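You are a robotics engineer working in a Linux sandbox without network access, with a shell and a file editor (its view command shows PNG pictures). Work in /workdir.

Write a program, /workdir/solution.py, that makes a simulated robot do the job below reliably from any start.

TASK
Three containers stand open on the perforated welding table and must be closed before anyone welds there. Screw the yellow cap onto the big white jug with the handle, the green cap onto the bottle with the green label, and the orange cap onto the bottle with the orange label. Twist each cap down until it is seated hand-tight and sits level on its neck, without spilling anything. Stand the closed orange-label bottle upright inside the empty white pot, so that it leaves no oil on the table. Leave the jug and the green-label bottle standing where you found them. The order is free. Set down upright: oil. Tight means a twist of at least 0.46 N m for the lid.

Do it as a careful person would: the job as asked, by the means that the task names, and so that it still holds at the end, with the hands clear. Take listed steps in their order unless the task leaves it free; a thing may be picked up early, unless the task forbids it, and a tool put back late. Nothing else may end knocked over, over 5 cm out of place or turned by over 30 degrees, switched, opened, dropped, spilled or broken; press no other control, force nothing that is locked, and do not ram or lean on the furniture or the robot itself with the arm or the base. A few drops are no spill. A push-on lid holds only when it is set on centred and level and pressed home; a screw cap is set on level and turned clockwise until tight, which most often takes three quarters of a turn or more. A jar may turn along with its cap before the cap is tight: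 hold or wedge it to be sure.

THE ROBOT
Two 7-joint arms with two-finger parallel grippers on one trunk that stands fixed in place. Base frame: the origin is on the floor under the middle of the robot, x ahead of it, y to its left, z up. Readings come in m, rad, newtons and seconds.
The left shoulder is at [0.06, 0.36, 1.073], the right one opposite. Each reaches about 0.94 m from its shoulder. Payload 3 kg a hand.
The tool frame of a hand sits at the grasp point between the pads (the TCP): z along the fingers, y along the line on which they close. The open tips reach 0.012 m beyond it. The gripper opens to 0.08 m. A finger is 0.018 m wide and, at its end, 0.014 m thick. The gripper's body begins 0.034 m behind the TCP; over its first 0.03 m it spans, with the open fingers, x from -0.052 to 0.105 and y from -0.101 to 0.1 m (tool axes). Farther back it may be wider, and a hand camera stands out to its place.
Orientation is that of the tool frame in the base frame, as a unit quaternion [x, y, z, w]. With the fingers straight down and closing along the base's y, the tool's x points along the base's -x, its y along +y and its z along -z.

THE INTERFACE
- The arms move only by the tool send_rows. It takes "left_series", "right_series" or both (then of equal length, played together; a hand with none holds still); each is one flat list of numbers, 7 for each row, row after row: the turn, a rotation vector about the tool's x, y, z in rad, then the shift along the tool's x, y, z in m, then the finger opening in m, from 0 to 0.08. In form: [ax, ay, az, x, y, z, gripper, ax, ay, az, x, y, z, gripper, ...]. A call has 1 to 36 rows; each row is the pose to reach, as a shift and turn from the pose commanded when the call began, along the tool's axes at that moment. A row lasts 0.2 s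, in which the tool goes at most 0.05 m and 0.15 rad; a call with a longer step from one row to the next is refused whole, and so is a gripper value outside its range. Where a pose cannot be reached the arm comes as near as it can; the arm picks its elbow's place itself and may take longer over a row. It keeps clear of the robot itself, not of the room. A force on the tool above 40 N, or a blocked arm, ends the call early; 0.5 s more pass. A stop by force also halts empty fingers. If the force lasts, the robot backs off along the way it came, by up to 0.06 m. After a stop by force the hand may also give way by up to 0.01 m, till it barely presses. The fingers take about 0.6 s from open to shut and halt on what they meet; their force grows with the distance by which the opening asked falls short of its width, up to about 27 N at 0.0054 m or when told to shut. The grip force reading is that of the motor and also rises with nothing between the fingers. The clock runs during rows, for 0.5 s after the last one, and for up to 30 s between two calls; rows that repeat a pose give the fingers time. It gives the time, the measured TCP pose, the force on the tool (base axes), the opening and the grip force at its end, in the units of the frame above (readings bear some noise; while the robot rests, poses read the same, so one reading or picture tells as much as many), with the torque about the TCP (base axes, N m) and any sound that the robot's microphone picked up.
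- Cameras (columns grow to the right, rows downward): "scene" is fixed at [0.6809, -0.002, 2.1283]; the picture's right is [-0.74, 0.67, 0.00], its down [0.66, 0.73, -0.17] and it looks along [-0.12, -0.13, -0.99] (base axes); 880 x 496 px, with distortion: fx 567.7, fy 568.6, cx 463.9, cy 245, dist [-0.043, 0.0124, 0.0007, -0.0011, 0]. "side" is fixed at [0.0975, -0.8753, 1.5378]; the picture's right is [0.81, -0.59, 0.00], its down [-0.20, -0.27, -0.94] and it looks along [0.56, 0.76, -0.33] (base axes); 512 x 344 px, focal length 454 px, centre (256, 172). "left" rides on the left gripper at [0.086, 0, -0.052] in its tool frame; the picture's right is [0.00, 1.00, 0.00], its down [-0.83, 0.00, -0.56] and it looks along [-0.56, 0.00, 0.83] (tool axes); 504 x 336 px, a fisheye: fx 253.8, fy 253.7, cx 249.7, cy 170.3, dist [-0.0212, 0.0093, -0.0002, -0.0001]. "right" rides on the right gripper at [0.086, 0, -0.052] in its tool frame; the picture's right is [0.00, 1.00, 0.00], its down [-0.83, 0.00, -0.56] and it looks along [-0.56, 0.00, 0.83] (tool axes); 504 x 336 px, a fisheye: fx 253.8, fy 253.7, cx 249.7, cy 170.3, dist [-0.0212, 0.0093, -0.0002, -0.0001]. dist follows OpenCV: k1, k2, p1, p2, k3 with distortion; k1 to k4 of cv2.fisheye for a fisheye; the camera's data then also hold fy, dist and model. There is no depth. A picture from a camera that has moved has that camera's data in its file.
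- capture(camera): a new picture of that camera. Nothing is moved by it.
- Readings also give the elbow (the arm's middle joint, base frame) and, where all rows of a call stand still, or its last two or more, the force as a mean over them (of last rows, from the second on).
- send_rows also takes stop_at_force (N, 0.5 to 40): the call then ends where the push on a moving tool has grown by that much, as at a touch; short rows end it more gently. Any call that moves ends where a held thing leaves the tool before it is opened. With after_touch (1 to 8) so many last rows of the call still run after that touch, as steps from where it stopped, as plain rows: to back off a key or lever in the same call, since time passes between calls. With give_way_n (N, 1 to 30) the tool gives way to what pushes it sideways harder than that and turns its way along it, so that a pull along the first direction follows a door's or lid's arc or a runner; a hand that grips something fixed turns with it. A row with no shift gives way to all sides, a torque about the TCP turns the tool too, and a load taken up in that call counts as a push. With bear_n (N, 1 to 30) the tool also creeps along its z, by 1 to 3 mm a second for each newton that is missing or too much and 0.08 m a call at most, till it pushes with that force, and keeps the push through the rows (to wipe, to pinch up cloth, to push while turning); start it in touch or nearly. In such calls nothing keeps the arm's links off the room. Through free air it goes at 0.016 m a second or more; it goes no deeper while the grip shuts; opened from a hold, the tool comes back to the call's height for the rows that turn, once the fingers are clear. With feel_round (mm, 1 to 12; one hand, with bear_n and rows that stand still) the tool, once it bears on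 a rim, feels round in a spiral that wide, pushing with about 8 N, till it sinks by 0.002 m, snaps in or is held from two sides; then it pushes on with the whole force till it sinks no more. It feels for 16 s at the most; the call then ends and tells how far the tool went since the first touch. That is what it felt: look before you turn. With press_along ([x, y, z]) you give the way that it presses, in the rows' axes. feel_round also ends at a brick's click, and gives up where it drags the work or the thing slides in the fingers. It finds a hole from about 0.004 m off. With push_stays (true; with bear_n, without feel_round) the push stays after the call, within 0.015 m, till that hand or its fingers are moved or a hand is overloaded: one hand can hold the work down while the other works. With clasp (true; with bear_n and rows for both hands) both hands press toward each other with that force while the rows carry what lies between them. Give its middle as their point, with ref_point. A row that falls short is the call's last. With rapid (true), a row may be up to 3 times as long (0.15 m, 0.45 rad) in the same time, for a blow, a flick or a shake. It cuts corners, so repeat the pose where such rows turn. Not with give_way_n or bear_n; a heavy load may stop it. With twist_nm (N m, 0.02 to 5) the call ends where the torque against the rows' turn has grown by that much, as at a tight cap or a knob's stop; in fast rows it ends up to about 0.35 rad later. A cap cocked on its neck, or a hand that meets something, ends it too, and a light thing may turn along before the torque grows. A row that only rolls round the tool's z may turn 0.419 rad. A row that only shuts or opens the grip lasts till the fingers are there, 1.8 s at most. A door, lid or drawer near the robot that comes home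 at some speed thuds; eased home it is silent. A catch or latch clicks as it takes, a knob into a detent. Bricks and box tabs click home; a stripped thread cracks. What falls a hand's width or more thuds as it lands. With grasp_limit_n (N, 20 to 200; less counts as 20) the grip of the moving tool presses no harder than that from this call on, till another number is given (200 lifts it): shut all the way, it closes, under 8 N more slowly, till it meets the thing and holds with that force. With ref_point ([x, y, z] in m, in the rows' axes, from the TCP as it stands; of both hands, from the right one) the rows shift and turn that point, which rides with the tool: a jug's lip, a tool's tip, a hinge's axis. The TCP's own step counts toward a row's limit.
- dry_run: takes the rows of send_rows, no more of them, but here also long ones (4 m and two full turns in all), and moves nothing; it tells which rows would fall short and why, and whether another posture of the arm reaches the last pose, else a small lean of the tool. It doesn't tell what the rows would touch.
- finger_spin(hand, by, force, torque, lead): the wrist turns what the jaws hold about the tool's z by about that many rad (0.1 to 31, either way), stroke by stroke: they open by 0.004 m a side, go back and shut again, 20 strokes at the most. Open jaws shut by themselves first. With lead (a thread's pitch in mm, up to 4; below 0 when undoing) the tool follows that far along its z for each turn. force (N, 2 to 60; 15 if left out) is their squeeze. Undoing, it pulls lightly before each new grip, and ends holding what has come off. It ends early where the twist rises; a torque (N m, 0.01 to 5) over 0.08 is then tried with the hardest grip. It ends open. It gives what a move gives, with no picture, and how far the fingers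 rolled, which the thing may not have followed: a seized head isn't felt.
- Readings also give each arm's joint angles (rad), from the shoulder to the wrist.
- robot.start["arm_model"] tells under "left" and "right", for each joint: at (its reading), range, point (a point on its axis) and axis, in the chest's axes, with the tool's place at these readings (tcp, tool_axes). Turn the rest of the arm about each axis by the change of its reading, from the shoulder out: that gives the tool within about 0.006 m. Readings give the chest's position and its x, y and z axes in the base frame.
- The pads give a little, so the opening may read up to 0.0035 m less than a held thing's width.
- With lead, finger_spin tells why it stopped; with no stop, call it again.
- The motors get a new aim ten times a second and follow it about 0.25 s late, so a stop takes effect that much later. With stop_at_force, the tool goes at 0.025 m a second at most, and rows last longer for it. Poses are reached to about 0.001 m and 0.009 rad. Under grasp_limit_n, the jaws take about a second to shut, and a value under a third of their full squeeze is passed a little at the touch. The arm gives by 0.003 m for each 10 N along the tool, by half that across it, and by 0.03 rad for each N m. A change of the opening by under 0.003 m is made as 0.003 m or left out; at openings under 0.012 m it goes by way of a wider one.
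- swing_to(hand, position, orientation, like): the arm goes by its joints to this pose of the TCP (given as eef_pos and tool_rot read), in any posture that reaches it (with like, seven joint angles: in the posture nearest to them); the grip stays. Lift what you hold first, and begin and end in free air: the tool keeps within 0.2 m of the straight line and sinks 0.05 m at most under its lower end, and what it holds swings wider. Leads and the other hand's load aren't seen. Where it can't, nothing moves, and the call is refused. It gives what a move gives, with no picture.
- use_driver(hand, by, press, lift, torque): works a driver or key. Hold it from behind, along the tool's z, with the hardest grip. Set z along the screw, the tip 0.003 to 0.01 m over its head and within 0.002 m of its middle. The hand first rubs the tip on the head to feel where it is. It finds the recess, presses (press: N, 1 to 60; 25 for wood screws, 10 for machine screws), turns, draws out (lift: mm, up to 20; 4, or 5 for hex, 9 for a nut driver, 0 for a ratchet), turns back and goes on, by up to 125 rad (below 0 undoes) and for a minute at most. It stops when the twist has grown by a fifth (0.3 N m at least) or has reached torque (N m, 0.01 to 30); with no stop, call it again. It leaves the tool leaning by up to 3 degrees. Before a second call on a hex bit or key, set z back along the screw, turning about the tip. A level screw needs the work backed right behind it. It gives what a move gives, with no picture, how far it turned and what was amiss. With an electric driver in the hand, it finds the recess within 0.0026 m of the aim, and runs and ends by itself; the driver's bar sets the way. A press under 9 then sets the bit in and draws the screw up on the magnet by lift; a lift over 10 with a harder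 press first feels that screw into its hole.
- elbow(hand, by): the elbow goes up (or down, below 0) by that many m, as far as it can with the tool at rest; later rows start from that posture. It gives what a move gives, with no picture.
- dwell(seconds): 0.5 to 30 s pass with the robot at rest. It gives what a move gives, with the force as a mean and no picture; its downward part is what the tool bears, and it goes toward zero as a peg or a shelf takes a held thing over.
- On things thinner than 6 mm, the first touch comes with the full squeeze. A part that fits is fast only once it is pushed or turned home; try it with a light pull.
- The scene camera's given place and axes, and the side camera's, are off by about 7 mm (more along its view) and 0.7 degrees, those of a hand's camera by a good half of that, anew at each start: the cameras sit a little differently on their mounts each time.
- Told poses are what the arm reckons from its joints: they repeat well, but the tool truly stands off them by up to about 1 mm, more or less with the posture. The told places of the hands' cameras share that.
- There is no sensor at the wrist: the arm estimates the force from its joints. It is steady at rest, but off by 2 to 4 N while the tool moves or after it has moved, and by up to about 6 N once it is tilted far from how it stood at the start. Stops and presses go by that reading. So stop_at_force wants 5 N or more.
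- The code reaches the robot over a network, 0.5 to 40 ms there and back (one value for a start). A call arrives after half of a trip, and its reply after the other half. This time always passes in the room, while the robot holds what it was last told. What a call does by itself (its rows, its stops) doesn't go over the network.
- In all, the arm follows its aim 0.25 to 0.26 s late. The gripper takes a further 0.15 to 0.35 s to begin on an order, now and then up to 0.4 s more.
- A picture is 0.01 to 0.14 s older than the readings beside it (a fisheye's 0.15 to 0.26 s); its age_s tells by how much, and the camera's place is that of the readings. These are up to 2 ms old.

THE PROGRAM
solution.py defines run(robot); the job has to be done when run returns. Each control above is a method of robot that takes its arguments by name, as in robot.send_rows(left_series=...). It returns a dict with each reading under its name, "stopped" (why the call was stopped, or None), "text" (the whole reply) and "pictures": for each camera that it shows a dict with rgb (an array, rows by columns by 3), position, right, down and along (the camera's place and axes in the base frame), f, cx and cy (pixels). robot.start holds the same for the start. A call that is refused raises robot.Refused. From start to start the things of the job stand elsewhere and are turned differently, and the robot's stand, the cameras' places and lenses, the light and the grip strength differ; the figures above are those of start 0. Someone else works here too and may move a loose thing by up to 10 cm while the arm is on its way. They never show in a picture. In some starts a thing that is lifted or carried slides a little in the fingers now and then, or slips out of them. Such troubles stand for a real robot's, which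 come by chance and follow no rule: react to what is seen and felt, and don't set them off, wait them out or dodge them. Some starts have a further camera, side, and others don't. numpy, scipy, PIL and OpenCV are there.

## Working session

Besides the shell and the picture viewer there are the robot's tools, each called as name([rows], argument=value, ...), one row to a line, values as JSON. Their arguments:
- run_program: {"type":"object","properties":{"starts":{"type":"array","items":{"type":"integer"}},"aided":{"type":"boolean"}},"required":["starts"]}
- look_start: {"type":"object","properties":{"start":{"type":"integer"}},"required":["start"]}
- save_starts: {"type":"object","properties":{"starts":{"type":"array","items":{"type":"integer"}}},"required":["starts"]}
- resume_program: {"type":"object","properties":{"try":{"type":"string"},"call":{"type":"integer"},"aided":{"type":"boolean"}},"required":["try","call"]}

Start 0 reads:
time_s: 0.0
left_eef_pos: [0.4054, 0.0639, 1.369]
left_tool_rot: [0.001, 1.0, 0.0, 0.0]
left_contact_force: [0.0, 0.0, 0.0]
left_wrist_torque: [0.0, 0.0, 0.0]
left_gripper_width: 0.0799
left_grasp_force: 0.0
left_joint angles: [0.52, -0.209, 0.155, 1.522, 0.033, 1.827, 0.679]
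left_elbow: [0.066, 0.3418, 1.399]
right_eef_pos: [0.3972, -0.2788, 1.403]
right_tool_rot: [0.001, 1.0, 0.0, 0.0]
right_contact_force: [0.0, 0.0, 0.0]
right_wrist_torque: [0.0, 0.0, 0.0]
right_gripper_width: 0.0799
right_grasp_force: 0.1
right_joint angles: [0.098, -0.468, 0.084, 1.66, 0.042, 1.948, 0.188]
right_elbow: [-0.0091, -0.3602, 1.3921]
chest position: [0.0001, 0.0001, 1.0729]
chest axes: [[1.0, -0.0002, 0.0], [0.0002, 1.0, 0.0], [0.0, 0.0, 1.0]]
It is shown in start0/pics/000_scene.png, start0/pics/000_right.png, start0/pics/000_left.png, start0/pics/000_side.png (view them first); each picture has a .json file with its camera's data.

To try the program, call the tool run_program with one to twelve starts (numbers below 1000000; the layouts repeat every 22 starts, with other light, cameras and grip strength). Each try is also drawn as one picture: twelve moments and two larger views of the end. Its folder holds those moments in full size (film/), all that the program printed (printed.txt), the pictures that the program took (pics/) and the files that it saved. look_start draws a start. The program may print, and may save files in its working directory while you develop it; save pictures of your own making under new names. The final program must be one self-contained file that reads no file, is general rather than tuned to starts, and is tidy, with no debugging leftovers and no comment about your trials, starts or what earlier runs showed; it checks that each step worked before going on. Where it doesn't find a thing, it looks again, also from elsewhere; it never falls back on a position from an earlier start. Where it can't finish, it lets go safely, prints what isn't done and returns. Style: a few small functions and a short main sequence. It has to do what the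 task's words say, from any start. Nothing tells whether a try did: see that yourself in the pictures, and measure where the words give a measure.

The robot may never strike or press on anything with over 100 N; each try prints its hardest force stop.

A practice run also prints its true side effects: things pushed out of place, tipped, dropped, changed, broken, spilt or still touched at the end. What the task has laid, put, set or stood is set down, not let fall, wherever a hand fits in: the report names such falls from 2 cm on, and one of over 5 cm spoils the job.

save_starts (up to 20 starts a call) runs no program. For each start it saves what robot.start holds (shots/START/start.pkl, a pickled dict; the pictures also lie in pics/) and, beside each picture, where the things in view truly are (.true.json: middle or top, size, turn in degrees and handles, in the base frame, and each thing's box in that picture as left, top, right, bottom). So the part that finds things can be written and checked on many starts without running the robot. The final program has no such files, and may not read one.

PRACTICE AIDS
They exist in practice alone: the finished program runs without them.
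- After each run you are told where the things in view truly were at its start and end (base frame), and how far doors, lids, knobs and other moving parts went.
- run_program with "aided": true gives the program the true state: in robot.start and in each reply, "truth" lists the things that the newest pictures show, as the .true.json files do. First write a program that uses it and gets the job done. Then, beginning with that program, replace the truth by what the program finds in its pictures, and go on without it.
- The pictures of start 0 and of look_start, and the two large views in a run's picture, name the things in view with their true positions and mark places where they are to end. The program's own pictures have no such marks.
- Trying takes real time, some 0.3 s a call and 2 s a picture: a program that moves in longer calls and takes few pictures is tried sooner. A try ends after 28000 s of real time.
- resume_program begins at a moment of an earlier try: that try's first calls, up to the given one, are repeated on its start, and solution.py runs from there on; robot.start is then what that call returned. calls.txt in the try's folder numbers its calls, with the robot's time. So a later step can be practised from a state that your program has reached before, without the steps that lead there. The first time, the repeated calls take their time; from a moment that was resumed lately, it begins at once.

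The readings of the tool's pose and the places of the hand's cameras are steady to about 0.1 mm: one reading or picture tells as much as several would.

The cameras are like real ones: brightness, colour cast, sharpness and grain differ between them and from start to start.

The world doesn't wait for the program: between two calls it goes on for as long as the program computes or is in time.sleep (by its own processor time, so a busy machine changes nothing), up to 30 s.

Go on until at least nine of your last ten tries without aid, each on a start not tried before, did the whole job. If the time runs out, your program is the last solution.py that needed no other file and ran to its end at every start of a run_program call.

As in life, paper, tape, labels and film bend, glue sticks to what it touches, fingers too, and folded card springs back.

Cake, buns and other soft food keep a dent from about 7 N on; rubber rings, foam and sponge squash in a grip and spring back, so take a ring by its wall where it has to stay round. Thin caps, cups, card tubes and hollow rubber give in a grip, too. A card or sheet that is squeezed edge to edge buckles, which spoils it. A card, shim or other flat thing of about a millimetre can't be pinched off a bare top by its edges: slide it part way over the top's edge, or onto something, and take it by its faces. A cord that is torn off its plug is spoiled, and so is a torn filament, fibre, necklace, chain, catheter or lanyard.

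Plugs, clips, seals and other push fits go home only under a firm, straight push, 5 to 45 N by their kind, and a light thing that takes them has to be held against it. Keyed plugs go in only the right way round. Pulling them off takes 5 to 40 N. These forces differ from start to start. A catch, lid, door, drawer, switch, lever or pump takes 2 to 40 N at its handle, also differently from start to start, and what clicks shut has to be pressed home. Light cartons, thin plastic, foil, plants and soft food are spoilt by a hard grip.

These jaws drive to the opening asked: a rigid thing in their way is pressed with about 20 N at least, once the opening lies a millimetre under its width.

```bash
cd /workdir; ls -laR . | head -50; nproc; free -g; python3 -V; for f in start0/pics/*.json; do echo $f; cat $f; echo; done
```

```text
.:
total 16
drwxr-xr-x  4 agent agent 4096 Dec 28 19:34 .
drwxr-xr-x 22 root  root  4096 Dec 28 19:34 ..
drwxr-xr-x  2 agent agent 4096 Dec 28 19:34 pics
drwxr-xr-x  3 agent agent 4096 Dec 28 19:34 start0

./pics:
total 8
drwxr-xr-x 2 agent agent 4096 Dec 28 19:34 .
drwxr-xr-x 4 agent agent 4096 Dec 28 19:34 ..

./start0:
total 12
drwxr-xr-x 3 agent agent 4096 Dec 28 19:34 .
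drwxr-xr-x 4 agent agent 4096 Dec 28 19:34 ..
drwxr-xr-x 2 agent agent 4096 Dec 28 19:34 pics

./start0/pics:
total 1328
drwxr-xr-x 2 agent agent   4096 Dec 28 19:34 .
drwxr-xr-x 3 agent agent   4096 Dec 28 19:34 ..
-rw-r--r-- 1 agent agent    273 Jan  1  1970 000_left.json
-rw-r--r-- 1 agent agent 243321 Jan  1  1970 000_left.png
-rw-r--r-- 1 agent agent    273 Jan  1  1970 000_right.json
-rw-r--r-- 1 agent agent 240279 Jan  1  1970 000_right.png
-rw-r--r-- 1 agent agent    272 Jan  1  1970 000_scene.json
-rw-r--r-- 1 agent agent 528200 Jan  1  1970 000_scene.png
-rw-r--r-- 1 agent agent    199 Jan  1  1970 000_side.json
-rw-r--r-- 1 agent agent 318087 Jan  1  1970 000_side.png
2
               total        used        free      shared  buff/cache   available
Mem:               3           0           3           0           0           3
Swap:              0           0           0
Python 3.13.15
start0/pics/000_left.json
{"position": [0.3196, 0.0646, 1.4205], "right": [0.0009, 1.0, 0.0012], "down": [0.8264, -0.0014, 0.5631], "along": [0.5631, 0.0005, -0.8264], "f": 253.8, "cx": 249.7, "cy": 170.3, "fy": 253.7, "dist": [-0.0212, 0.0093, -0.0002, -0.0001], "model": "fisheye", "age_s": 0.215}
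start0/pics/000_right.json
{"position": [0.3112, -0.2789, 1.4552], "right": [0.0008, 1.0, 0.0012], "down": [0.8266, -0.0013, 0.5628], "along": [0.5628, 0.0005, -0.8266], "f": 253.8, "cx": 249.7, "cy": 170.3, "fy": 253.7, "dist": [-0.0212, 0.0093, -0.0002, -0.0001], "model": "fisheye", "age_s": 0.19}
start0/pics/000_scene.json
{"position": [0.6809, -0.002, 2.1283], "right": [-0.7399, 0.6728, 0.0], "down": [0.6629, 0.729, -0.171], "along": [-0.115, -0.1265, -0.9853], "f": 567.7, "cx": 463.9, "cy": 245.0, "fy": 568.6, "dist": [-0.043, 0.0124, 0.0007, -0.0011, 0], "model": "radial", "age_s": 0.07}
start0/pics/000_side.json
{"position": [0.0975, -0.8753, 1.5378], "right": [0.8058, -0.5922, 0.0], "down": [-0.1972, -0.2684, -0.9429], "along": [0.5584, 0.7598, -0.3331], "f": 454.4, "cx": 256.0, "cy": 172.0, "age_s": 0.045}
```

View /workdir/start0/pics/000_scene.png

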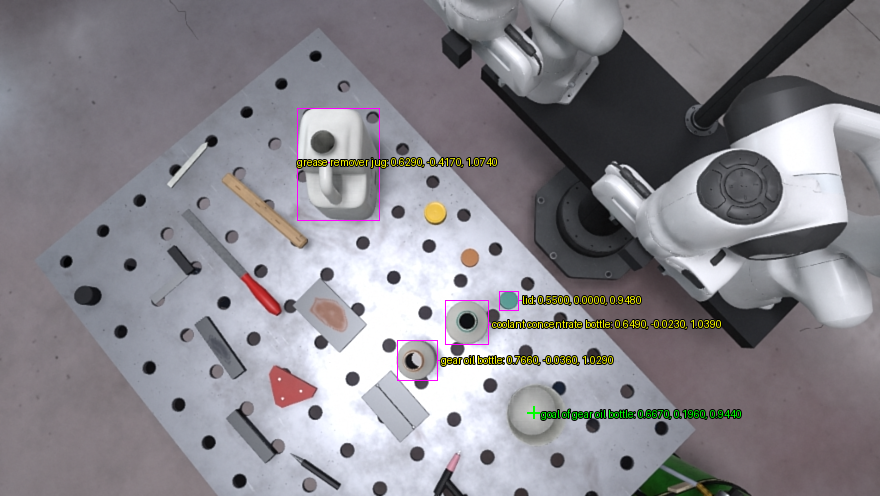

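View /workdir/start0/pics/000_right.png

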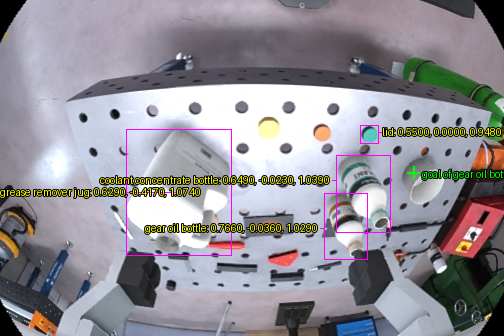

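View /workdir/start0/pics/000_left.png

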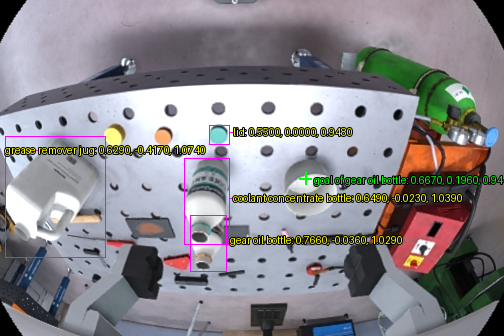

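View /workdir/start0/pics/000_side.png

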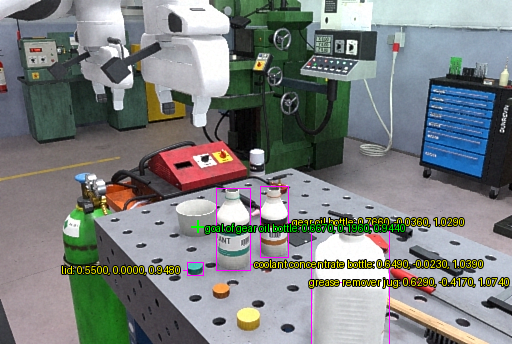

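save_starts(starts=[0,1,2,3,4,5,6,7,8,9,10,11,12,13,14,15,16,17,18,19])

```text
shots/0: start.pkl, pics/000_scene.true.json, pics/000_right.true.json, pics/000_left.true.json, pics/000_side.true.json
shots/1: start.pkl, pics/000_scene.true.json, pics/000_right.true.json, pics/000_left.true.json, pics/000_side.true.json
shots/2: start.pkl, pics/000_scene.true.json, pics/000_right.true.json, pics/000_left.true.json, pics/000_side.true.json
shots/3: start.pkl, pics/000_scene.true.json, pics/000_right.true.json, pics/000_left.true.json, pics/000_side.true.json
shots/4: start.pkl, pics/000_scene.true.json, pics/000_right.true.json, pics/000_left.true.json, pics/000_side.true.json
shots/5: start.pkl, pics/000_scene.true.json, pics/000_right.true.json, pics/000_left.true.json, pics/000_side.true.json
shots/6: start.pkl, pics/000_scene.true.json, pics/000_right.true.json, pics/000_left.true.json, pics/000_side.true.json
shots/7: start.pkl, pics/000_scene.true.json, pics/000_right.true.json, pics/000_left.true.json, pics/000_side.true.json
shots/8: start.pkl, pics/000_scene.true.json, pics/000_right.true.json, pics/000_left.true.json, pics/000_side.true.json
shots/9: start.pkl, pics/000_scene.true.json, pics/000_right.true.json, pics/000_left.true.json, pics/000_side.true.json
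shots/10: start.pkl, pics/000_scene.true.json, pics/000_right.true.json, pics/000_left.true.json, pics/000_side.true.json
shots/11: start.pkl, pics/000_scene.true.json, pics/000_right.true.json, pics/000_left.true.json, pics/000_side.true.json
shots/12: start.pkl, pics/000_scene.true.json, pics/000_right.true.json, pics/000_left.true.json, pics/000_side.true.json
shots/13: start.pkl, pics/000_scene.true.json, pics/000_right.true.json, pics/000_left.true.json, pics/000_side.true.json
shots/14: start.pkl, pics/000_scene.true.json, pics/000_right.true.json, pics/000_left.true.json, pics/000_side.true.json
shots/15: start.pkl, pics/000_scene.true.json, pics/000_right.true.json, pics/000_left.true.json, pics/000_side.true.json
shots/16: start.pkl, pics/000_scene.true.json, pics/000_right.true.json, pics/000_left.true.json, pics/000_side.true.json
shots/17: start.pkl, pics/000_scene.true.json, pics/000_right.true.json, pics/000_left.true.json, pics/000_side.true.json
shots/18: start.pkl, pics/000_scene.true.json, pics/000_right.true.json, pics/000_left.true.json, pics/000_side.true.json
shots/19: start.pkl, pics/000_scene.true.json, pics/000_right.true.json, pics/000_left.true.json, pics/000_side.true.json
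```

```bash
cd /workdir; pip list 2>/dev/null; which gcc g++ cc; df -h /workdir
```

```text
Filesystem      Size  Used Avail Use% Mounted on
/dev/vda        252G  1.4G   80G   2% /which: no gcc in (/usr/local/sbin:/usr/local/bin:/usr/sbin:/usr/bin:/sbin:/bin)
which: no g++ in (/usr/local/sbin:/usr/local/bin:/usr/sbin:/usr/bin:/sbin:/bin)
which: no cc in (/usr/local/sbin:/usr/local/bin:/usr/sbin:/usr/bin:/sbin:/bin)
```

```bash
cd /workdir; ls -R shots/0 shots/1; for f in shots/0/pics/*.true.json; do echo $f; cat $f; echo; done; python3 -c "
import pickle, numpy as np
d=pickle.load(open('shots/0/start.pkl','rb'))
def show(x,ind=0):
    for k,v in x.items():
        if isinstance(v,dict):
            print(' '*ind+str(k)+':'); show(v,ind+2)
        elif isinstance(v,np.ndarray) and v.size>20: print(' '*ind+str(k), v.shape, v.dtype)
        else: print(' '*ind+str(k), repr(v))
show(d)
import scipy, cv2, PIL; print(np.__version__, scipy.__version__, cv2.__version__, PIL.__version__)
"; python3 -c "import matplotlib" ; python3 -c "import pkgutil; print([m.name for m in pkgutil.iter_modules() if 'site-packages' in str(m.module_finder)])"
```

```text
shots/0:
pics
start.pkl

shots/0/pics:
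000_left.json
000_left.png
000_left.true.json
000_right.json
000_right.png
000_right.true.json
000_scene.json
000_scene.png
000_scene.true.json
000_side.json
000_side.png
000_side.true.json

shots/1:
pics
start.pkl

shots/1/pics:
000_left.json
000_left.png
000_left.true.json
000_right.json
000_right.png
000_right.true.json
000_scene.json
000_scene.png
000_scene.true.json
000_side.json
000_side.png
000_side.true.json
shots/0/pics/000_left.true.json
{"time_s": 0.0, "things": [{"name": "grease remover jug", "centre": [0.629, -0.417, 1.074], "size": [0.17, 0.118, 0.268], "yaw": 46.0, "tilt": 0, "foot_top_z": [0.94, 1.208], "handles": [[0.677, -0.367, 1.111]], "box": [5, 136, 105, 257]}, {"name": "coolant concentrate bottle", "centre": [0.649, -0.023, 1.039], "size": [0.08, 0.08, 0.198], "yaw": -102.0, "tilt": 0, "foot_top_z": [0.94, 1.138], "box": [184, 158, 229, 244]}, {"name": "gear oil bottle", "centre": [0.766, -0.036, 1.029], "size": [0.072, 0.072, 0.178], "yaw": -153.0, "tilt": 0, "foot_top_z": [0.94, 1.118], "box": [190, 215, 226, 271]}, {"name": "drip pot", "top": [0.667, 0.196, 0.944], "size": [0.072, 0.072], "yaw": -113.0}, {"name": "lid", "centre": [0.55, 0.0, 0.948], "size": [0.038, 0.038, 0.016], "yaw": -90.0, "tilt": 0, "foot_top_z": [0.94, 0.956], "box": [209, 125, 229, 144]}]}
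shots/0/pics/000_right.true.json
{"time_s": 0.0, "things": [{"name": "grease remover jug", "centre": [0.629, -0.417, 1.074], "size": [0.17, 0.118, 0.268], "yaw": 46.0, "tilt": 0, "foot_top_z": [0.94, 1.208], "handles": [[0.677, -0.367, 1.111]], "box": [126, 129, 231, 255]}, {"name": "coolant concentrate bottle", "centre": [0.649, -0.023, 1.039], "size": [0.08, 0.08, 0.198], "yaw": -102.0, "tilt": 0, "foot_top_z": [0.94, 1.138], "box": [336, 155, 390, 232]}, {"name": "gear oil bottle", "centre": [0.766, -0.036, 1.029], "size": [0.072, 0.072, 0.178], "yaw": -153.0, "tilt": 0, "foot_top_z": [0.94, 1.118], "box": [324, 193, 367, 259]}, {"name": "drip pot", "top": [0.667, 0.196, 0.944], "size": [0.072, 0.072], "yaw": -113.0}, {"name": "lid", "centre": [0.55, 0.0, 0.948], "size": [0.038, 0.038, 0.016], "yaw": -90.0, "tilt": 0, "foot_top_z": [0.94, 0.956], "box": [360, 125, 378, 143]}]}
shots/0/pics/000_scene.true.json
{"time_s": 0.0, "things": [{"name": "grease remover jug", "centre": [0.629, -0.417, 1.074], "size": [0.17, 0.118, 0.268], "yaw": 46.0, "tilt": 0, "foot_top_z": [0.94, 1.208], "handles": [[0.677, -0.367, 1.111]], "box": [297, 108, 379, 220]}, {"name": "coolant concentrate bottle", "centre": [0.649, -0.023, 1.039], "size": [0.08, 0.08, 0.198], "yaw": -102.0, "tilt": 0, "foot_top_z": [0.94, 1.138], "box": [445, 300, 488, 344]}, {"name": "gear oil bottle", "centre": [0.766, -0.036, 1.029], "size": [0.072, 0.072, 0.178], "yaw": -153.0, "tilt": 0, "foot_top_z": [0.94, 1.118], "box": [397, 340, 437, 380]}, {"name": "drip pot", "top": [0.667, 0.196, 0.944], "size": [0.072, 0.072], "yaw": -113.0}, {"name": "lid", "centre": [0.55, 0.0, 0.948], "size": [0.038, 0.038, 0.016], "yaw": -90.0, "tilt": 0, "foot_top_z": [0.94, 0.956], "box": [499, 291, 518, 310]}]}
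shots/0/pics/000_side.true.json
{"time_s": 0.0, "things": [{"name": "grease remover jug", "centre": [0.629, -0.417, 1.074], "size": [0.17, 0.118, 0.268], "yaw": 46.0, "tilt": 0, "foot_top_z": [0.94, 1.208], "handles": [[0.677, -0.367, 1.111]], "box": [311, 225, 389, 344]}, {"name": "coolant concentrate bottle", "centre": [0.649, -0.023, 1.039], "size": [0.08, 0.08, 0.198], "yaw": -102.0, "tilt": 0, "foot_top_z": [0.94, 1.138], "box": [216, 188, 250, 270]}, {"name": "gear oil bottle", "centre": [0.766, -0.036, 1.029], "size": [0.072, 0.072, 0.178], "yaw": -153.0, "tilt": 0, "foot_top_z": [0.94, 1.118], "box": [260, 186, 288, 257]}, {"name": "drip pot", "top": [0.667, 0.196, 0.944], "size": [0.072, 0.072], "yaw": -113.0}, {"name": "lid", "centre": [0.55, 0.0, 0.948], "size": [0.038, 0.038, 0.016], "yaw": -90.0, "tilt": 0, "foot_top_z": [0.94, 0.956], "box": [187, 262, 203, 275]}]}
stopped None
text 'time_s: 0.0\nleft_eef_pos: [0.4054, 0.0639, 1.369]\nleft_tool_rot: [0.001, 1.0, 0.0, 0.0]\nleft_contact_force: [0.0, 0.0, 0.0]\nleft_wrist_torque: [0.0, 0.0, 0.0]\nleft_gripper_width: 0.0799\nleft_grasp_force: 0.0\nleft_joint angles: [0.52, -0.209, 0.155, 1.522, 0.033, 1.827, 0.679]\nleft_elbow: [0.066, 0.3418, 1.399]\nright_eef_pos: [0.3972, -0.2788, 1.403]\nright_tool_rot: [0.001, 1.0, 0.0, 0.0]\nright_contact_force: [0.0, 0.0, 0.0]\nright_wrist_torque: [0.0, 0.0, 0.0]\nright_gripper_width: 0.0799\nright_grasp_force: 0.1\nright_joint angles: [0.098, -0.468, 0.084, 1.66, 0.042, 1.948, 0.188]\nright_elbow: [-0.0091, -0.3602, 1.3921]\nchest position: [0.0001, 0.0001, 1.0729]\nchest axes: [[1.0, -0.0002, 0.0], [0.0002, 1.0, 0.0], [0.0, 0.0, 1.0]]'
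time_s 0.0
left_eef_pos [0.4054, 0.0639, 1.369]
left_tool_rot [0.001, 1.0, 0.0, 0.0]
left_contact_force [0.0, 0.0, 0.0]
left_wrist_torque [0.0, 0.0, 0.0]
left_gripper_width 0.0799
left_grasp_force 0.0
left_joint angles [0.52, -0.209, 0.155, 1.522, 0.033, 1.827, 0.679]
left_elbow [0.066, 0.3418, 1.399]
right_eef_pos [0.3972, -0.2788, 1.403]
right_tool_rot [0.001, 1.0, 0.0, 0.0]
right_contact_force [0.0, 0.0, 0.0]
right_wrist_torque [0.0, 0.0, 0.0]
right_gripper_width 0.0799
right_grasp_force 0.1
right_joint angles [0.098, -0.468, 0.084, 1.66, 0.042, 1.948, 0.188]
right_elbow [-0.0091, -0.3602, 1.3921]
chest position [0.0001, 0.0001, 1.0729]
chest axes [[1.0, -0.0002, 0.0], [0.0002, 1.0, 0.0], [0.0, 0.0, 1.0]]
pictures:
  scene:
    position array([ 6.8090e-01, -2.0000e-03,  2.1283e+00])
    right array([-0.7399,  0.6728,  0.    ])
    down array([ 0.6629,  0.729 , -0.171 ])
    along array([-0.115 , -0.1265, -0.9853])
    f 567.7
    cx 463.9
    cy 245.0
    fy 568.6
    dist array([-0.043 ,  0.0124,  0.0007, -0.0011,  0.    ])
    model 'radial'
    age_s 0.07
    rgb (496, 880, 3) uint8
  right:
    position array([ 0.3112, -0.2789,  1.4552])
    right array([8.0e-04, 1.0e+00, 1.2e-03])
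    down array([ 0.8266, -0.0013,  0.5628])
    along array([ 5.628e-01,  5.000e-04, -8.266e-01])
    f 253.8
    cx 249.7
    cy 170.3
    fy 253.7
    dist array([-0.0212,  0.0093, -0.0002, -0.0001])
    model 'fisheye'
    age_s 0.19
    rgb (336, 504, 3) uint8
  left:
    position array([0.3196, 0.0646, 1.4205])
    right array([9.0e-04, 1.0e+00, 1.2e-03])
    down array([ 0.8264, -0.0014,  0.5631])
    along array([ 5.631e-01,  5.000e-04, -8.264e-01])
    f 253.8
    cx 249.7
    cy 170.3
    fy 253.7
    dist array([-0.0212,  0.0093, -0.0002, -0.0001])
    model 'fisheye'
    age_s 0.215
    rgb (336, 504, 3) uint8
  side:
    position array([ 0.0975, -0.8753,  1.5378])
    right array([ 0.8058, -0.5922,  0.    ])
    down array([-0.1972, -0.2684, -0.9429])
    along array([ 0.5584,  0.7598, -0.3331])
    f 454.4
    cx 256.0
    cy 172.0
    age_s 0.045
    rgb (344, 512, 3) uint8
arm_model:
  left:
    at [0.51993, -0.20874, 0.15499, 1.52123, 0.03299, 1.82666, 0.67911]
    range [[-2.86234, 2.86234], [-1.72788, 1.72788], [-2.86234, 2.86234], [0.10472, 3.03687], [-2.86234, 2.86234], [-0.57596, 3.12414], [-3.64774, 2.07694]]
    point [[0.06, 0.36, 0.0], [0.06, 0.36, 0.0], [0.0031, 0.3925, 0.3091], [0.066, 0.3419, 0.326], [0.337, 0.1193, 0.503], [0.337, 0.1193, 0.503], [0.4054, 0.0639, 0.396]]
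    axis [[0.0, 0.0, -1.0], [0.4968, 0.8679, 0.0], [0.1799, -0.103, -0.9783], [0.6219, 0.7824, 0.032], [-0.7523, 0.6083, -0.253], [0.6288, 0.7776, 0.0001], [-0.0001, -0.0001, 1.0]]
    slides [False, False, False, False, False, False, False]
    tcp [0.4054, 0.064, 0.296]
    tool_axes [[-1.0, 0.0008, -0.0001], [0.0008, 1.0, 0.0001], [0.0001, 0.0001, -1.0]]
  right:
    at [0.09774, -0.4674, 0.08447, 1.65981, 0.04102, 1.94744, 0.18919]
    range [[-2.86234, 2.86234], [-1.72788, 1.72788], [-2.86234, 2.86234], [0.10472, 3.03687], [-2.86234, 2.86234], [-0.57596, 3.12414], [-3.64774, 2.07694]]
    point [[0.06, -0.36, 0.0], [0.06, -0.36, 0.0], [-0.0817, -0.3739, 0.2821], [-0.0093, -0.3598, 0.3191], [0.311, -0.2953, 0.537], [0.311, -0.2953, 0.537], [0.3975, -0.2788, 0.43]]
    axis [[0.0, 0.0, 1.0], [-0.0976, 0.9952, 0.0], [-0.4484, -0.044, 0.8927], [-0.1722, 0.9843, -0.038], [0.9135, 0.174, 0.3678], [-0.1872, 0.9823, 0.0002], [-0.0001, 0.0002, -1.0]]
    slides [False, False, False, False, False, False, False]
    tcp [0.3975, -0.2788, 0.33]
    tool_axes [[-1.0, 0.0009, 0.0001], [0.0009, 1.0, 0.0002], [-0.0001, 0.0002, -1.0]]
2.3.5 1.16.1 4.12.0 12.3.0
['OpenGL', 'PIL', 'absl', 'etils', 'fsspec', 'glfw', 'importlib_resources', 'mujoco', 'numpy', 'scipy', 'typing_extensions', 'zipp']Traceback (most recent call last):
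  File "<string>", line 1, in <module>
    import matplotlib
ModuleNotFoundError: No module named 'matplotlib'
```

save_starts(starts=[20,21,22,23,24,25,26,27,28,29,30,31,32,33,34,35,36,37,38,39])

```text
shots/20: start.pkl, pics/000_scene.true.json, pics/000_right.true.json, pics/000_left.true.json, pics/000_side.true.json
shots/21: start.pkl, pics/000_scene.true.json, pics/000_right.true.json, pics/000_left.true.json, pics/000_side.true.json
shots/22: start.pkl, pics/000_scene.true.json, pics/000_right.true.json, pics/000_left.true.json, pics/000_side.true.json
shots/23: start.pkl, pics/000_scene.true.json, pics/000_right.true.json, pics/000_left.true.json, pics/000_side.true.json
shots/24: start.pkl, pics/000_scene.true.json, pics/000_right.true.json, pics/000_left.true.json, pics/000_side.true.json
shots/25: start.pkl, pics/000_scene.true.json, pics/000_right.true.json, pics/000_left.true.json, pics/000_side.true.json
shots/26: start.pkl, pics/000_scene.true.json, pics/000_right.true.json, pics/000_left.true.json, pics/000_side.true.json
shots/27: start.pkl, pics/000_scene.true.json, pics/000_right.true.json, pics/000_left.true.json, pics/000_side.true.json
shots/28: start.pkl, pics/000_scene.true.json, pics/000_right.true.json, pics/000_left.true.json, pics/000_side.true.json
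shots/29: start.pkl, pics/000_scene.true.json, pics/000_right.true.json, pics/000_left.true.json, pics/000_side.true.json
shots/30: start.pkl, pics/000_scene.true.json, pics/000_right.true.json, pics/000_left.true.json, pics/000_side.true.json
shots/31: start.pkl, pics/000_scene.true.json, pics/000_right.true.json, pics/000_left.true.json, pics/000_side.true.json
shots/32: start.pkl, pics/000_scene.true.json, pics/000_right.true.json, pics/000_left.true.json, pics/000_side.true.json
shots/33: start.pkl, pics/000_scene.true.json, pics/000_right.true.json, pics/000_left.true.json, pics/000_side.true.json
shots/34: start.pkl, pics/000_scene.true.json, pics/000_right.true.json, pics/000_left.true.json, pics/000_side.true.json
shots/35: start.pkl, pics/000_scene.true.json, pics/000_right.true.json, pics/000_left.true.json, pics/000_side.true.json
shots/36: start.pkl, pics/000_scene.true.json, pics/000_right.true.json, pics/000_left.true.json, pics/000_side.true.json
shots/37: start.pkl, pics/000_scene.true.json, pics/000_right.true.json, pics/000_left.true.json, pics/000_side.true.json
shots/38: start.pkl, pics/000_scene.true.json, pics/000_right.true.json, pics/000_left.true.json, pics/000_side.true.json
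shots/39: start.pkl, pics/000_scene.true.json, pics/000_right.true.json, pics/000_left.true.json, pics/000_side.true.json
```

```bash
cd /workdir; mkdir -p dev; cat > dev/tab.py <<'E'
import pickle, json, glob, numpy as np
for s in range(40):
    d=pickle.load(open(f'shots/{s}/start.pkl','rb'))
    T={}
    for f in glob.glob(f'shots/{s}/pics/*.true.json'):
        for t in json.load(open(f))['things']: T[t['name']]=t
    print(s, list(d['pictures']), 'L',d['left_eef_pos'],'R',d['right_eef_pos'], 'chest',d['chest position'], 'scene', d['pictures']['scene']['position'], d['pictures']['scene']['rgb'].shape, d['pictures']['left']['rgb'].shape, d['pictures']['left']['f'])
    for n,t in T.items():
        print('    ',n,t.get('centre',t.get('top')),t['size'],t['yaw'],t.get('foot_top_z'))
E
python3 dev/tab.py | head -150
```

```text
0 ['scene', 'right', 'left', 'side'] L [0.4054, 0.0639, 1.369] R [0.3972, -0.2788, 1.403] chest [0.0001, 0.0001, 1.0729] scene [ 6.8090e-01 -2.0000e-03  2.1283e+00] (496, 880, 3) (336, 504, 3) 253.8
     grease remover jug [0.629, -0.417, 1.074] [0.17, 0.118, 0.268] 46.0 [0.94, 1.208]
     coolant concentrate bottle [0.649, -0.023, 1.039] [0.08, 0.08, 0.198] -102.0 [0.94, 1.138]
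     gear oil bottle [0.766, -0.036, 1.029] [0.072, 0.072, 0.178] -153.0 [0.94, 1.118]
     drip pot [0.667, 0.196, 0.944] [0.072, 0.072] -113.0 None
     lid [0.55, 0.0, 0.948] [0.038, 0.038, 0.016] -90.0 [0.94, 0.956]
1 ['scene', 'right', 'left', 'side'] L [0.3728, 0.173, 1.4288] R [0.3145, -0.1179, 1.4493] chest [0.0001, 0.0, 1.073] scene [ 0.862  -0.1129  2.0759] (496, 880, 3) (336, 504, 3) 253.8
     grease remover jug [0.681, -0.285, 1.074] [0.17, 0.118, 0.268] 16.0 [0.94, 1.208]
     coolant concentrate bottle [0.584, 0.218, 1.039] [0.08, 0.08, 0.198] 167.0 [0.94, 1.138]
     gear oil bottle [0.732, -0.076, 1.029] [0.072, 0.072, 0.178] 69.0 [0.94, 1.118]
     drip pot [0.73, 0.286, 0.944] [0.072, 0.072] -8.0 None
2 ['scene', 'right', 'left', 'side'] L [0.4101, 0.0229, 1.3691] R [0.3916, -0.3636, 1.456] chest [0.0001, -0.0, 1.073] scene [ 0.7059 -0.0881  2.1053] (496, 880, 3) (336, 504, 3) 253.8
     grease remover jug [0.604, -0.509, 1.074] [0.17, 0.118, 0.268] -176.0 [0.94, 1.208]
     coolant concentrate bottle [0.648, -0.05, 1.039] [0.08, 0.08, 0.198] 144.0 [0.94, 1.138]
     gear oil bottle [0.715, -0.214, 1.029] [0.072, 0.072, 0.178] -180.0 [0.94, 1.118]
     drip pot [0.622, 0.135, 0.944] [0.072, 0.072] 173.0 None
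     lid [0.55, -0.05, 0.948] [0.038, 0.038, 0.016] -90.0 [0.94, 0.956]
3 ['scene', 'right', 'left', 'side'] L [0.4085, 0.0427, 1.3688] R [0.3998, -0.2737, 1.4175] chest [0.0, -0.0001, 1.0731] scene [ 0.6448 -0.046   2.1357] (496, 880, 3) (336, 504, 3) 253.8
     grease remover jug [0.551, -0.526, 1.074] [0.17, 0.118, 0.268] -159.0 [0.94, 1.208]
     coolant concentrate bottle [0.715, 0.039, 1.039] [0.08, 0.08, 0.198] -14.0 [0.94, 1.138]
     gear oil bottle [0.608, -0.081, 1.029] [0.072, 0.072, 0.178] -165.0 [0.94, 1.118]
     drip pot [0.495, 0.138, 0.975] [0.116, 0.113, 0.07] 138.0 [0.94, 1.01]
     lid [0.5, 0.0, 0.948] [0.038, 0.038, 0.016] -90.0 [0.94, 0.956]
4 ['scene', 'right', 'left', 'side'] L [0.3329, 0.0506, 1.4213] R [0.3975, -0.278, 1.4108] chest [-0.0001, 0.0, 1.073] scene [ 0.6532 -0.078   2.1223] (496, 880, 3) (336, 504, 3) 253.8
     grease remover jug [0.552, -0.434, 1.074] [0.17, 0.118, 0.268] -33.0 [0.94, 1.208]
     coolant concentrate bottle [0.693, 0.038, 1.039] [0.08, 0.08, 0.198] 101.0 [0.94, 1.138]
     gear oil bottle [0.654, -0.135, 1.029] [0.072, 0.072, 0.178] 179.0 [0.94, 1.118]
     drip pot [0.536, 0.189, 0.944] [0.072, 0.072] -174.0 None
5 ['scene', 'right', 'left', 'side'] L [0.3274, 0.0762, 1.4578] R [0.4302, -0.2243, 1.415] chest [-0.0002, -0.0001, 1.073] scene [0.6621 0.0968 2.1566] (496, 880, 3) (336, 504, 3) 253.8
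     grease remover jug [0.575, -0.492, 1.074] [0.17, 0.118, 0.268] -125.0 [0.94, 1.208]
     coolant concentrate bottle [0.592, -0.013, 1.039] [0.08, 0.08, 0.198] -157.0 [0.94, 1.138]
     gear oil bottle [0.715, 0.01, 1.029] [0.072, 0.072, 0.178] -168.0 [0.94, 1.118]
     drip pot [0.554, 0.264, 0.944] [0.072, 0.072] 104.0 None
6 ['scene', 'right', 'left', 'side'] L [0.3314, 0.052, 1.4382] R [0.3937, -0.2835, 1.411] chest [0.0001, 0.0, 1.0732] scene [ 0.7343 -0.058   2.1745] (496, 880, 3) (336, 504, 3) 253.8
     grease remover jug [0.622, -0.535, 1.074] [0.17, 0.118, 0.268] 44.0 [0.94, 1.208]
     coolant concentrate bottle [0.759, 0.069, 1.039] [0.08, 0.08, 0.198] 60.0 [0.94, 1.138]
     gear oil bottle [0.727, -0.092, 1.029] [0.072, 0.072, 0.178] 13.0 [0.94, 1.118]
     drip pot [0.592, 0.219, 0.944] [0.072, 0.072] 174.0 None
7 ['scene', 'right', 'left', 'side'] L [0.3328, 0.0462, 1.4027] R [0.3654, -0.3192, 1.4689] chest [0.0001, 0.0001, 1.073] scene [0.5354 0.0084 2.1611] (496, 880, 3) (336, 504, 3) 253.8
     grease remover jug [0.482, -0.512, 1.074] [0.17, 0.118, 0.268] -99.0 [0.94, 1.208]
     coolant concentrate bottle [0.44, 0.082, 1.039] [0.08, 0.08, 0.198] -1.0 [0.94, 1.138]
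     gear oil bottle [0.619, -0.162, 1.029] [0.072, 0.072, 0.178] -104.0 [0.94, 1.118]
     drip pot [0.454, 0.23, 0.944] [0.072, 0.072] -18.0 None
8 ['scene', 'right', 'left', 'side'] L [0.5078, 0.1515, 1.3689] R [0.3621, -0.1937, 1.448] chest [-0.0002, -0.0, 1.0731] scene [ 0.7662 -0.1347  2.1625] (496, 880, 3) (336, 504, 3) 253.8
     grease remover jug [0.689, -0.389, 1.074] [0.17, 0.118, 0.268] 92.0 [0.94, 1.208]
     coolant concentrate bottle [0.733, 0.168, 1.039] [0.08, 0.08, 0.198] -34.0 [0.94, 1.138]
     gear oil bottle [0.662, -0.169, 1.029] [0.072, 0.072, 0.178] -3.0 [0.94, 1.118]
     drip pot [0.584, 0.372, 0.944] [0.072, 0.072] -99.0 None
     lid [0.55, 0.1, 0.948] [0.038, 0.038, 0.016] -90.0 [0.94, 0.956]
9 ['scene', 'right', 'left', 'side'] L [0.3936, 0.1152, 1.4172] R [0.463, -0.3092, 1.4219] chest [0.0002, -0.0001, 1.0729] scene [ 0.7179 -0.011   2.2354] (496, 880, 3) (336, 504, 3) 253.8
     grease remover jug [0.709, -0.525, 1.074] [0.17, 0.118, 0.268] -14.0 [0.94, 1.208]
     coolant concentrate bottle [0.753, 0.046, 1.039] [0.08, 0.08, 0.198] 52.0 [0.94, 1.138]
     gear oil bottle [0.818, -0.092, 1.029] [0.072, 0.072, 0.178] 29.0 [0.94, 1.118]
     drip pot [0.686, 0.352, 0.944] [0.072, 0.072] 139.0 None
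10 ['scene', 'right', 'left', 'side'] L [0.3787, 0.1569, 1.4447] R [0.5192, -0.2007, 1.3685] chest [-0.0002, 0.0, 1.0727] scene [ 0.7277 -0.0913  2.1865] (496, 880, 3) (336, 504, 3) 253.8
     grease remover jug [0.74, -0.508, 1.074] [0.17, 0.118, 0.268] 105.0 [0.94, 1.208]
     coolant concentrate bottle [0.647, 0.233, 1.039] [0.08, 0.08, 0.198] 167.0 [0.94, 1.138]
     gear oil bottle [0.811, 0.012, 1.029] [0.072, 0.072, 0.178] -176.0 [0.94, 1.118]
     drip pot [0.811, 0.217, 0.944] [0.072, 0.072] -89.0 None
     lid [0.64, -0.19, 0.951] [0.048, 0.048, 0.022] -90.0 [0.94, 0.962]
11 ['scene', 'right', 'left', 'side'] L [0.2909, 0.1677, 1.4695] R [0.316, -0.1143, 1.4657] chest [-0.0, 0.0002, 1.0731] scene [0.5687 0.2756 2.1236] (496, 880, 3) (336, 504, 3) 253.8
     grease remover jug [0.608, -0.332, 1.074] [0.17, 0.118, 0.268] 32.0 [0.94, 1.208]
     coolant concentrate bottle [0.498, 0.28, 1.039] [0.08, 0.08, 0.198] -106.0 [0.94, 1.138]
     gear oil bottle [0.683, 0.061, 1.029] [0.072, 0.072, 0.178] 78.0 [0.94, 1.118]
     drip pot [0.657, 0.336, 0.944] [0.072, 0.072] -143.0 None
12 ['scene', 'right', 'left', 'side'] L [0.3141, 0.1187, 1.477] R [0.4377, -0.2094, 1.3921] chest [0.0, -0.0002, 1.0732] scene [0.6802 0.1889 2.1237] (496, 880, 3) (336, 504, 3) 253.8
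     grease remover jug [0.656, -0.465, 1.074] [0.17, 0.118, 0.268] -62.0 [0.94, 1.208]
     coolant concentrate bottle [0.796, 0.139, 1.039] [0.08, 0.08, 0.198] -87.0 [0.94, 1.138]
     gear oil bottle [0.73, -0.094, 1.029] [0.072, 0.072, 0.178] -62.0 [0.94, 1.118]
     drip pot [0.603, 0.263, 0.944] [0.072, 0.072] -91.0 None
13 ['scene', 'right', 'left', 'side'] L [0.4306, 0.2232, 1.4194] R [0.4628, -0.1455, 1.3689] chest [-0.0002, 0.0001, 1.0731] scene [0.6821 0.1864 2.1942] (496, 880, 3) (336, 504, 3) 253.8
     grease remover jug [0.497, -0.372, 1.074] [0.17, 0.118, 0.268] -118.0 [0.94, 1.208]
     coolant concentrate bottle [0.714, 0.276, 1.039] [0.08, 0.08, 0.198] -84.0 [0.94, 1.138]
     gear oil bottle [0.607, 0.064, 1.029] [0.072, 0.072, 0.178] 130.0 [0.94, 1.118]
     drip pot [0.52, 0.442, 0.944] [0.072, 0.072] 67.0 None
     lid [0.5, -0.02, 0.948] [0.038, 0.038, 0.016] -90.0 [0.94, 0.956]
14 ['scene', 'right', 'left', 'side'] L [0.332, 0.0525, 1.4063] R [0.3548, -0.2064, 1.4452] chest [-0.0002, -0.0001, 1.073] scene [0.5916 0.081  2.2388] (496, 880, 3) (336, 504, 3) 253.8
     grease remover jug [0.539, -0.535, 1.074] [0.17, 0.118, 0.268] 12.0 [0.94, 1.208]
     coolant concentrate bottle [0.618, 0.085, 1.039] [0.08, 0.08, 0.198] 128.0 [0.94, 1.138]
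     gear oil bottle [0.56, -0.062, 1.029] [0.072, 0.072, 0.178] -47.0 [0.94, 1.118]
     drip pot [0.607, 0.365, 0.944] [0.072, 0.072] -57.0 None
15 ['scene', 'right', 'left', 'side'] L [0.3279, 0.0714, 1.4605] R [0.4091, -0.2616, 1.4135] chest [-0.0001, -0.0, 1.0731] scene [ 0.7082 -0.0592  2.1615] (496, 880, 3) (336, 504, 3) 253.8
     grease remover jug [0.637, -0.579, 1.074] [0.17, 0.118, 0.268] -32.0 [0.94, 1.208]
     coolant concentrate bottle [0.643, -0.028, 1.039] [0.08, 0.08, 0.198] 167.0 [0.94, 1.138]
     gear oil bottle [0.776, -0.019, 1.029] [0.072, 0.072, 0.178] 114.0 [0.94, 1.118]
     drip pot [0.496, 0.152, 0.944] [0.072, 0.072] -96.0 None
16 ['scene', 'right', 'left', 'side'] L [0.397, 0.1056, 1.4165] R [0.2805, -0.1845, 1.4969] chest [0.0, -0.0, 1.073] scene [0.6443 0.0338 2.0428] (496, 880, 3) (336, 504, 3) 253.8
     grease remover jug [0.576, -0.253, 1.074] [0.17, 0.118, 0.268] 8.0 [0.94, 1.208]
     coolant concentrate bottle [0.385, 0.166, 1.039] [0.08, 0.08, 0.198] 168.0 [0.94, 1.138]
     gear oil bottle [0.677, -0.095, 1.029] [0.072, 0.072, 0.178] -25.0 [0.94, 1.118]
     drip pot [0.562, 0.184, 0.944] [0.072, 0.072] -72.0 None
17 ['scene', 'right', 'left', 'side'] L [0.4759, 0.0941, 1.369] R [0.4544, -0.2953, 1.4065] chest [0.0001, 0.0002, 1.0732] scene [ 0.5792 -0.1721  2.1962] (496, 880, 3) (336, 504, 3) 253.8
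     grease remover jug [0.628, -0.455, 1.074] [0.17, 0.118, 0.268] 92.0 [0.94, 1.208]
     coolant concentrate bottle [0.646, 0.143, 1.039] [0.08, 0.08, 0.198] 148.0 [0.94, 1.138]
     gear oil bottle [0.651, -0.113, 1.029] [0.072, 0.072, 0.178] 46.0 [0.94, 1.118]
     drip pot [0.536, 0.322, 0.944] [0.072, 0.072] 138.0 None
     lid [0.5, -0.07, 0.948] [0.038, 0.038, 0.016] -90.0 [0.94, 0.956]
18 ['scene', 'right', 'left', 'side'] L [0.3111, 0.1265, 1.4666] R [0.4273, -0.2305, 1.4105] chest [0.0, -0.0001, 1.0729] scene [ 6.480e-01 -1.100e-03  2.203e+00] (496, 880, 3) (336, 504, 3) 253.8
     grease remover jug [0.675, -0.408, 1.074] [0.17, 0.118, 0.268] 76.0 [0.94, 1.208]
     coolant concentrate bottle [0.687, 0.082, 1.039] [0.08, 0.08, 0.198] -84.0 [0.94, 1.138]
     gear oil bottle [0.671, -0.08, 1.029] [0.072, 0.072, 0.178] -10.0 [0.94, 1.118]
     drip pot [0.564, 0.384, 0.944] [0.072, 0.072] 96.0 None
19 ['scene', 'right', 'left', 'side'] L [0.4082, 0.0422, 1.369] R [0.3265, -0.249, 1.4751] chest [-0.0001, 0.0001, 1.073] scene [0.7223 0.0407 2.161 ] (496, 880, 3) (336, 504, 3) 253.8
     grease remover jug [0.59, -0.461, 1.074] [0.17, 0.118, 0.268] 109.0 [0.94, 1.208]
     coolant concentrate bottle [0.615, 0.022, 1.039] [0.08, 0.08, 0.198] -122.0 [0.94, 1.138]
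     gear oil bottle [0.682, -0.114, 1.029] [0.072, 0.072, 0.178] -146.0 [0.94, 1.118]
     drip pot [0.508, 0.304, 0.944] [0.072, 0.072] 79.0 None
     lid [0.5, -0.05, 0.948] [0.038, 0.038, 0.016] -90.0 [0.94, 0.956]
20 ['scene', 'right', 'left', 'side'] L [0.4558, 0.1685, 1.3688] R [0.4547, -0.1688, 1.408] chest [0.0002, 0.0001, 1.0728] scene [0.7579 0.0132 2.1465] (496, 880, 3) (336, 504, 3) 253.8
     grease remover jug [0.547, -0.377, 1.074] [0.17, 0.118, 0.268] 134.0 [0.94, 1.208]
     coolant concentrate bottle [0.43, 0.195, 1.039] [0.08, 0.08, 0.198] 103.0 [0.94, 1.138]
     gear oil bottle [0.619, -0.008, 1.029] [0.072, 0.072, 0.178] -137.0 [0.94, 1.118]
     drip pot [0.49, 0.381, 0.944] [0.072, 0.072] -124.0 None
     lid [0.45, 0.1, 0.948] [0.038, 0.038, 0.016] -90.0 [0.94, 0.956]
21 ['scene', 'right', 'left', 'side'] L [0.3889, 0.131, 1.4124] R [0.4287, -0.2268, 1.3978] chest [-0.0, -0.0, 1.073] scene [0.7404 0.1069 2.1501] (496, 880, 3) (336, 504, 3) 253.8
     grease remover jug [0.595, -0.426, 1.074] [0.17, 0.118, 0.268] 157.0 [0.94, 1.208]
     coolant concentrate bottle [0.65, 0.039, 1.039] [0.08, 0.08, 0.198] -69.0 [0.94, 1.138]
     gear oil bottle [0.685, -0.091, 1.029] [0.072, 0.072, 0.178] -157.0 [0.94, 1.118]
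     drip pot [0.745, 0.269, 0.944] [0.072, 0.072] 101.0 None
22 ['scene', 'right', 'left', 'side'] L [0.3944, 0.1125, 1.4195] R [0.4241, -0.2358, 1.4248] chest [-0.0002, -0.0002, 1.073] scene [ 0.6483 -0.09    2.1412] (496, 880, 3) (336, 504, 3) 253.8
     grease remover jug [0.629, -0.417, 1.074] [0.17, 0.118, 0.268] 46.0 [0.94, 1.208]
     coolant concentrate bottle [0.649, -0.023, 1.039] [0.08, 0.08, 0.198] -102.0 [0.94, 1.138]
     gear oil bottle [0.766, -0.036, 1.029] [0.072, 0.072, 0.178] -153.0 [0.94, 1.118]
     drip pot [0.667, 0.196, 0.944] [0.072, 0.072] -113.0 None
23 ['scene', 'right', 'left', 'side'] L [0.3906, 0.1254, 1.4136] R [0.37, -0.1775, 1.4526] chest [-0.0001, 0.0001, 1.073] scene [ 0.6784 -0.1108  2.1189] (496, 880, 3) (336, 504, 3) 253.8
     grease remover jug [0.681, -0.285, 1.074] [0.17, 0.118, 0.268] 16.0 [0.94, 1.208]
     coolant concentrate bottle [0.584, 0.218, 1.039] [0.08, 0.08, 0.198] 167.0 [0.94, 1.138]
     gear oil bottle [0.732, -0.076, 1.029] [0.072, 0.072, 0.178] 69.0 [0.94, 1.118]
     drip pot [0.73, 0.286, 0.944] [0.072, 0.072] -8.0 None
24 ['scene', 'right', 'left', 'side'] L [0.4097, 0.0327, 1.3691] R [0.3348, -0.2375, 1.4638] chest [-0.0001, 0.0001, 1.0731] scene [ 0.744  -0.2298  2.1009] (496, 880, 3) (336, 504, 3) 253.8
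     grease remover jug [0.604, -0.509, 1.074] [0.17, 0.118, 0.268] -176.0 [0.94, 1.208]
     coolant concentrate bottle [0.648, -0.05, 1.039] [0.08, 0.08, 0.198] 144.0 [0.94, 1.138]
     gear oil bottle [0.715, -0.214, 1.029] [0.072, 0.072, 0.178] 180.0 [0.94, 1.118]
     drip pot [0.622, 0.135, 0.944] [0.072, 0.072] 173.0 None
     lid [0.55, -0.05, 0.948] [0.038, 0.038, 0.016] -90.0 [0.94, 0.956]
25 ['scene', 'right', 'left', 'side'] L [0.3324, 0.0498, 1.414] R [0.468, -0.3956, 1.399] chest [-0.0001, 0.0001, 1.0731] scene [0.6662 0.1114 2.0888] (496, 880, 3) (336, 504, 3) 253.8
     grease remover jug [0.551, -0.526, 1.074] [0.17, 0.118, 0.268] -159.0 [0.94, 1.208]
     coolant concentrate bottle [0.715, 0.039, 1.039] [0.08, 0.08, 0.198] -14.0 [0.94, 1.138]
     gear oil bottle [0.608, -0.081, 1.029] [0.072, 0.072, 0.178] -165.0 [0.94, 1.118]
     drip pot [0.495, 0.138, 0.944] [0.072, 0.072] 138.0 None
26 ['scene', 'right', 'left', 'side'] L [0.3322, 0.0488, 1.4073] R [0.4214, -0.2406, 1.425] chest [0.0001, -0.0, 1.073] scene [0.796  0.0046 2.0736] (496, 880, 3) (336, 504, 3) 253.8
     grease remover jug [0.552, -0.434, 1.074] [0.17, 0.118, 0.268] -33.0 [0.94, 1.208]
     coolant concentrate bottle [0.693, 0.038, 1.039] [0.08, 0.08, 0.198] 101.0 [0.94, 1.138]
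     gear oil bottle [0.654, -0.135, 1.029] [0.072, 0.072, 0.178] 179.0 [0.94, 1.118]
     drip pot [0.536, 0.189, 0.944] [0.072, 0.072] -174.0 None
27 ['scene', 'right', 'left', 'side'] L [0.4045, 0.0678, 1.3693] R [0.2715, -0.1975, 1.4842] chest [-0.0002, -0.0, 1.073] scene [0.6387 0.0313 2.175 ] (496, 880, 3) (336, 504, 3) 253.8
     grease remover jug [0.575, -0.492, 1.074] [0.17, 0.118, 0.268] -125.0 [0.94, 1.208]
     coolant concentrate bottle [0.592, -0.013, 1.039] [0.08, 0.08, 0.198] -157.0 [0.94, 1.138]
     gear oil bottle [0.715, 0.01, 1.029] [0.072, 0.072, 0.178] -168.0 [0.94, 1.118]
     drip pot [0.554, 0.264, 0.944] [0.072, 0.072] 104.0 None
```

```bash
cd /workdir; cat > dev/mont.py <<'E'
import sys, cv2, numpy as np
def montage(ims, cols, out, scale=1.0, labels=None):
    ims=[cv2.resize(i,None,fx=scale,fy=scale,interpolation=cv2.INTER_AREA if scale<1 else cv2.INTER_CUBIC) for i in ims]
    h=max(i.shape[0] for i in ims); w=max(i.shape[1] for i in ims)
    rows=(len(ims)+cols-1)//cols
    M=np.zeros((rows*h,cols*w,3),np.uint8)
    for k,i in enumerate(ims):
        r,c=divmod(k,cols); M[r*h:r*h+i.shape[0],c*w:c*w+i.shape[1]]=i
        if labels: cv2.putText(M,str(labels[k]),(c*w+4,r*h+16),0,0.55,(0,255,255),2)
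    cv2.imwrite(out,M)
if __name__=='__main__':
    out,cols,scale=sys.argv[1],int(sys.argv[2]),float(sys.argv[3])
    fs=sys.argv[4:]
    montage([cv2.imread(f) for f in fs],cols,out,scale,[f.replace('/pics','').replace('.png','')[-24:] for f in fs])
E
python3 dev/mont.py dev/m1.png 3 0.7 $(for s in 0 1 2 3 4 5 6 7 8 9 10 11; do echo shots/$s/pics/000_scene.png; done); python3 dev/mont.py dev/m2.png 3 0.7 $(for s in 12 13 14 15 16 17 18 19 20 21 22 23; do echo shots/$s/pics/000_scene.png; done)
```

```text
(no output)
```

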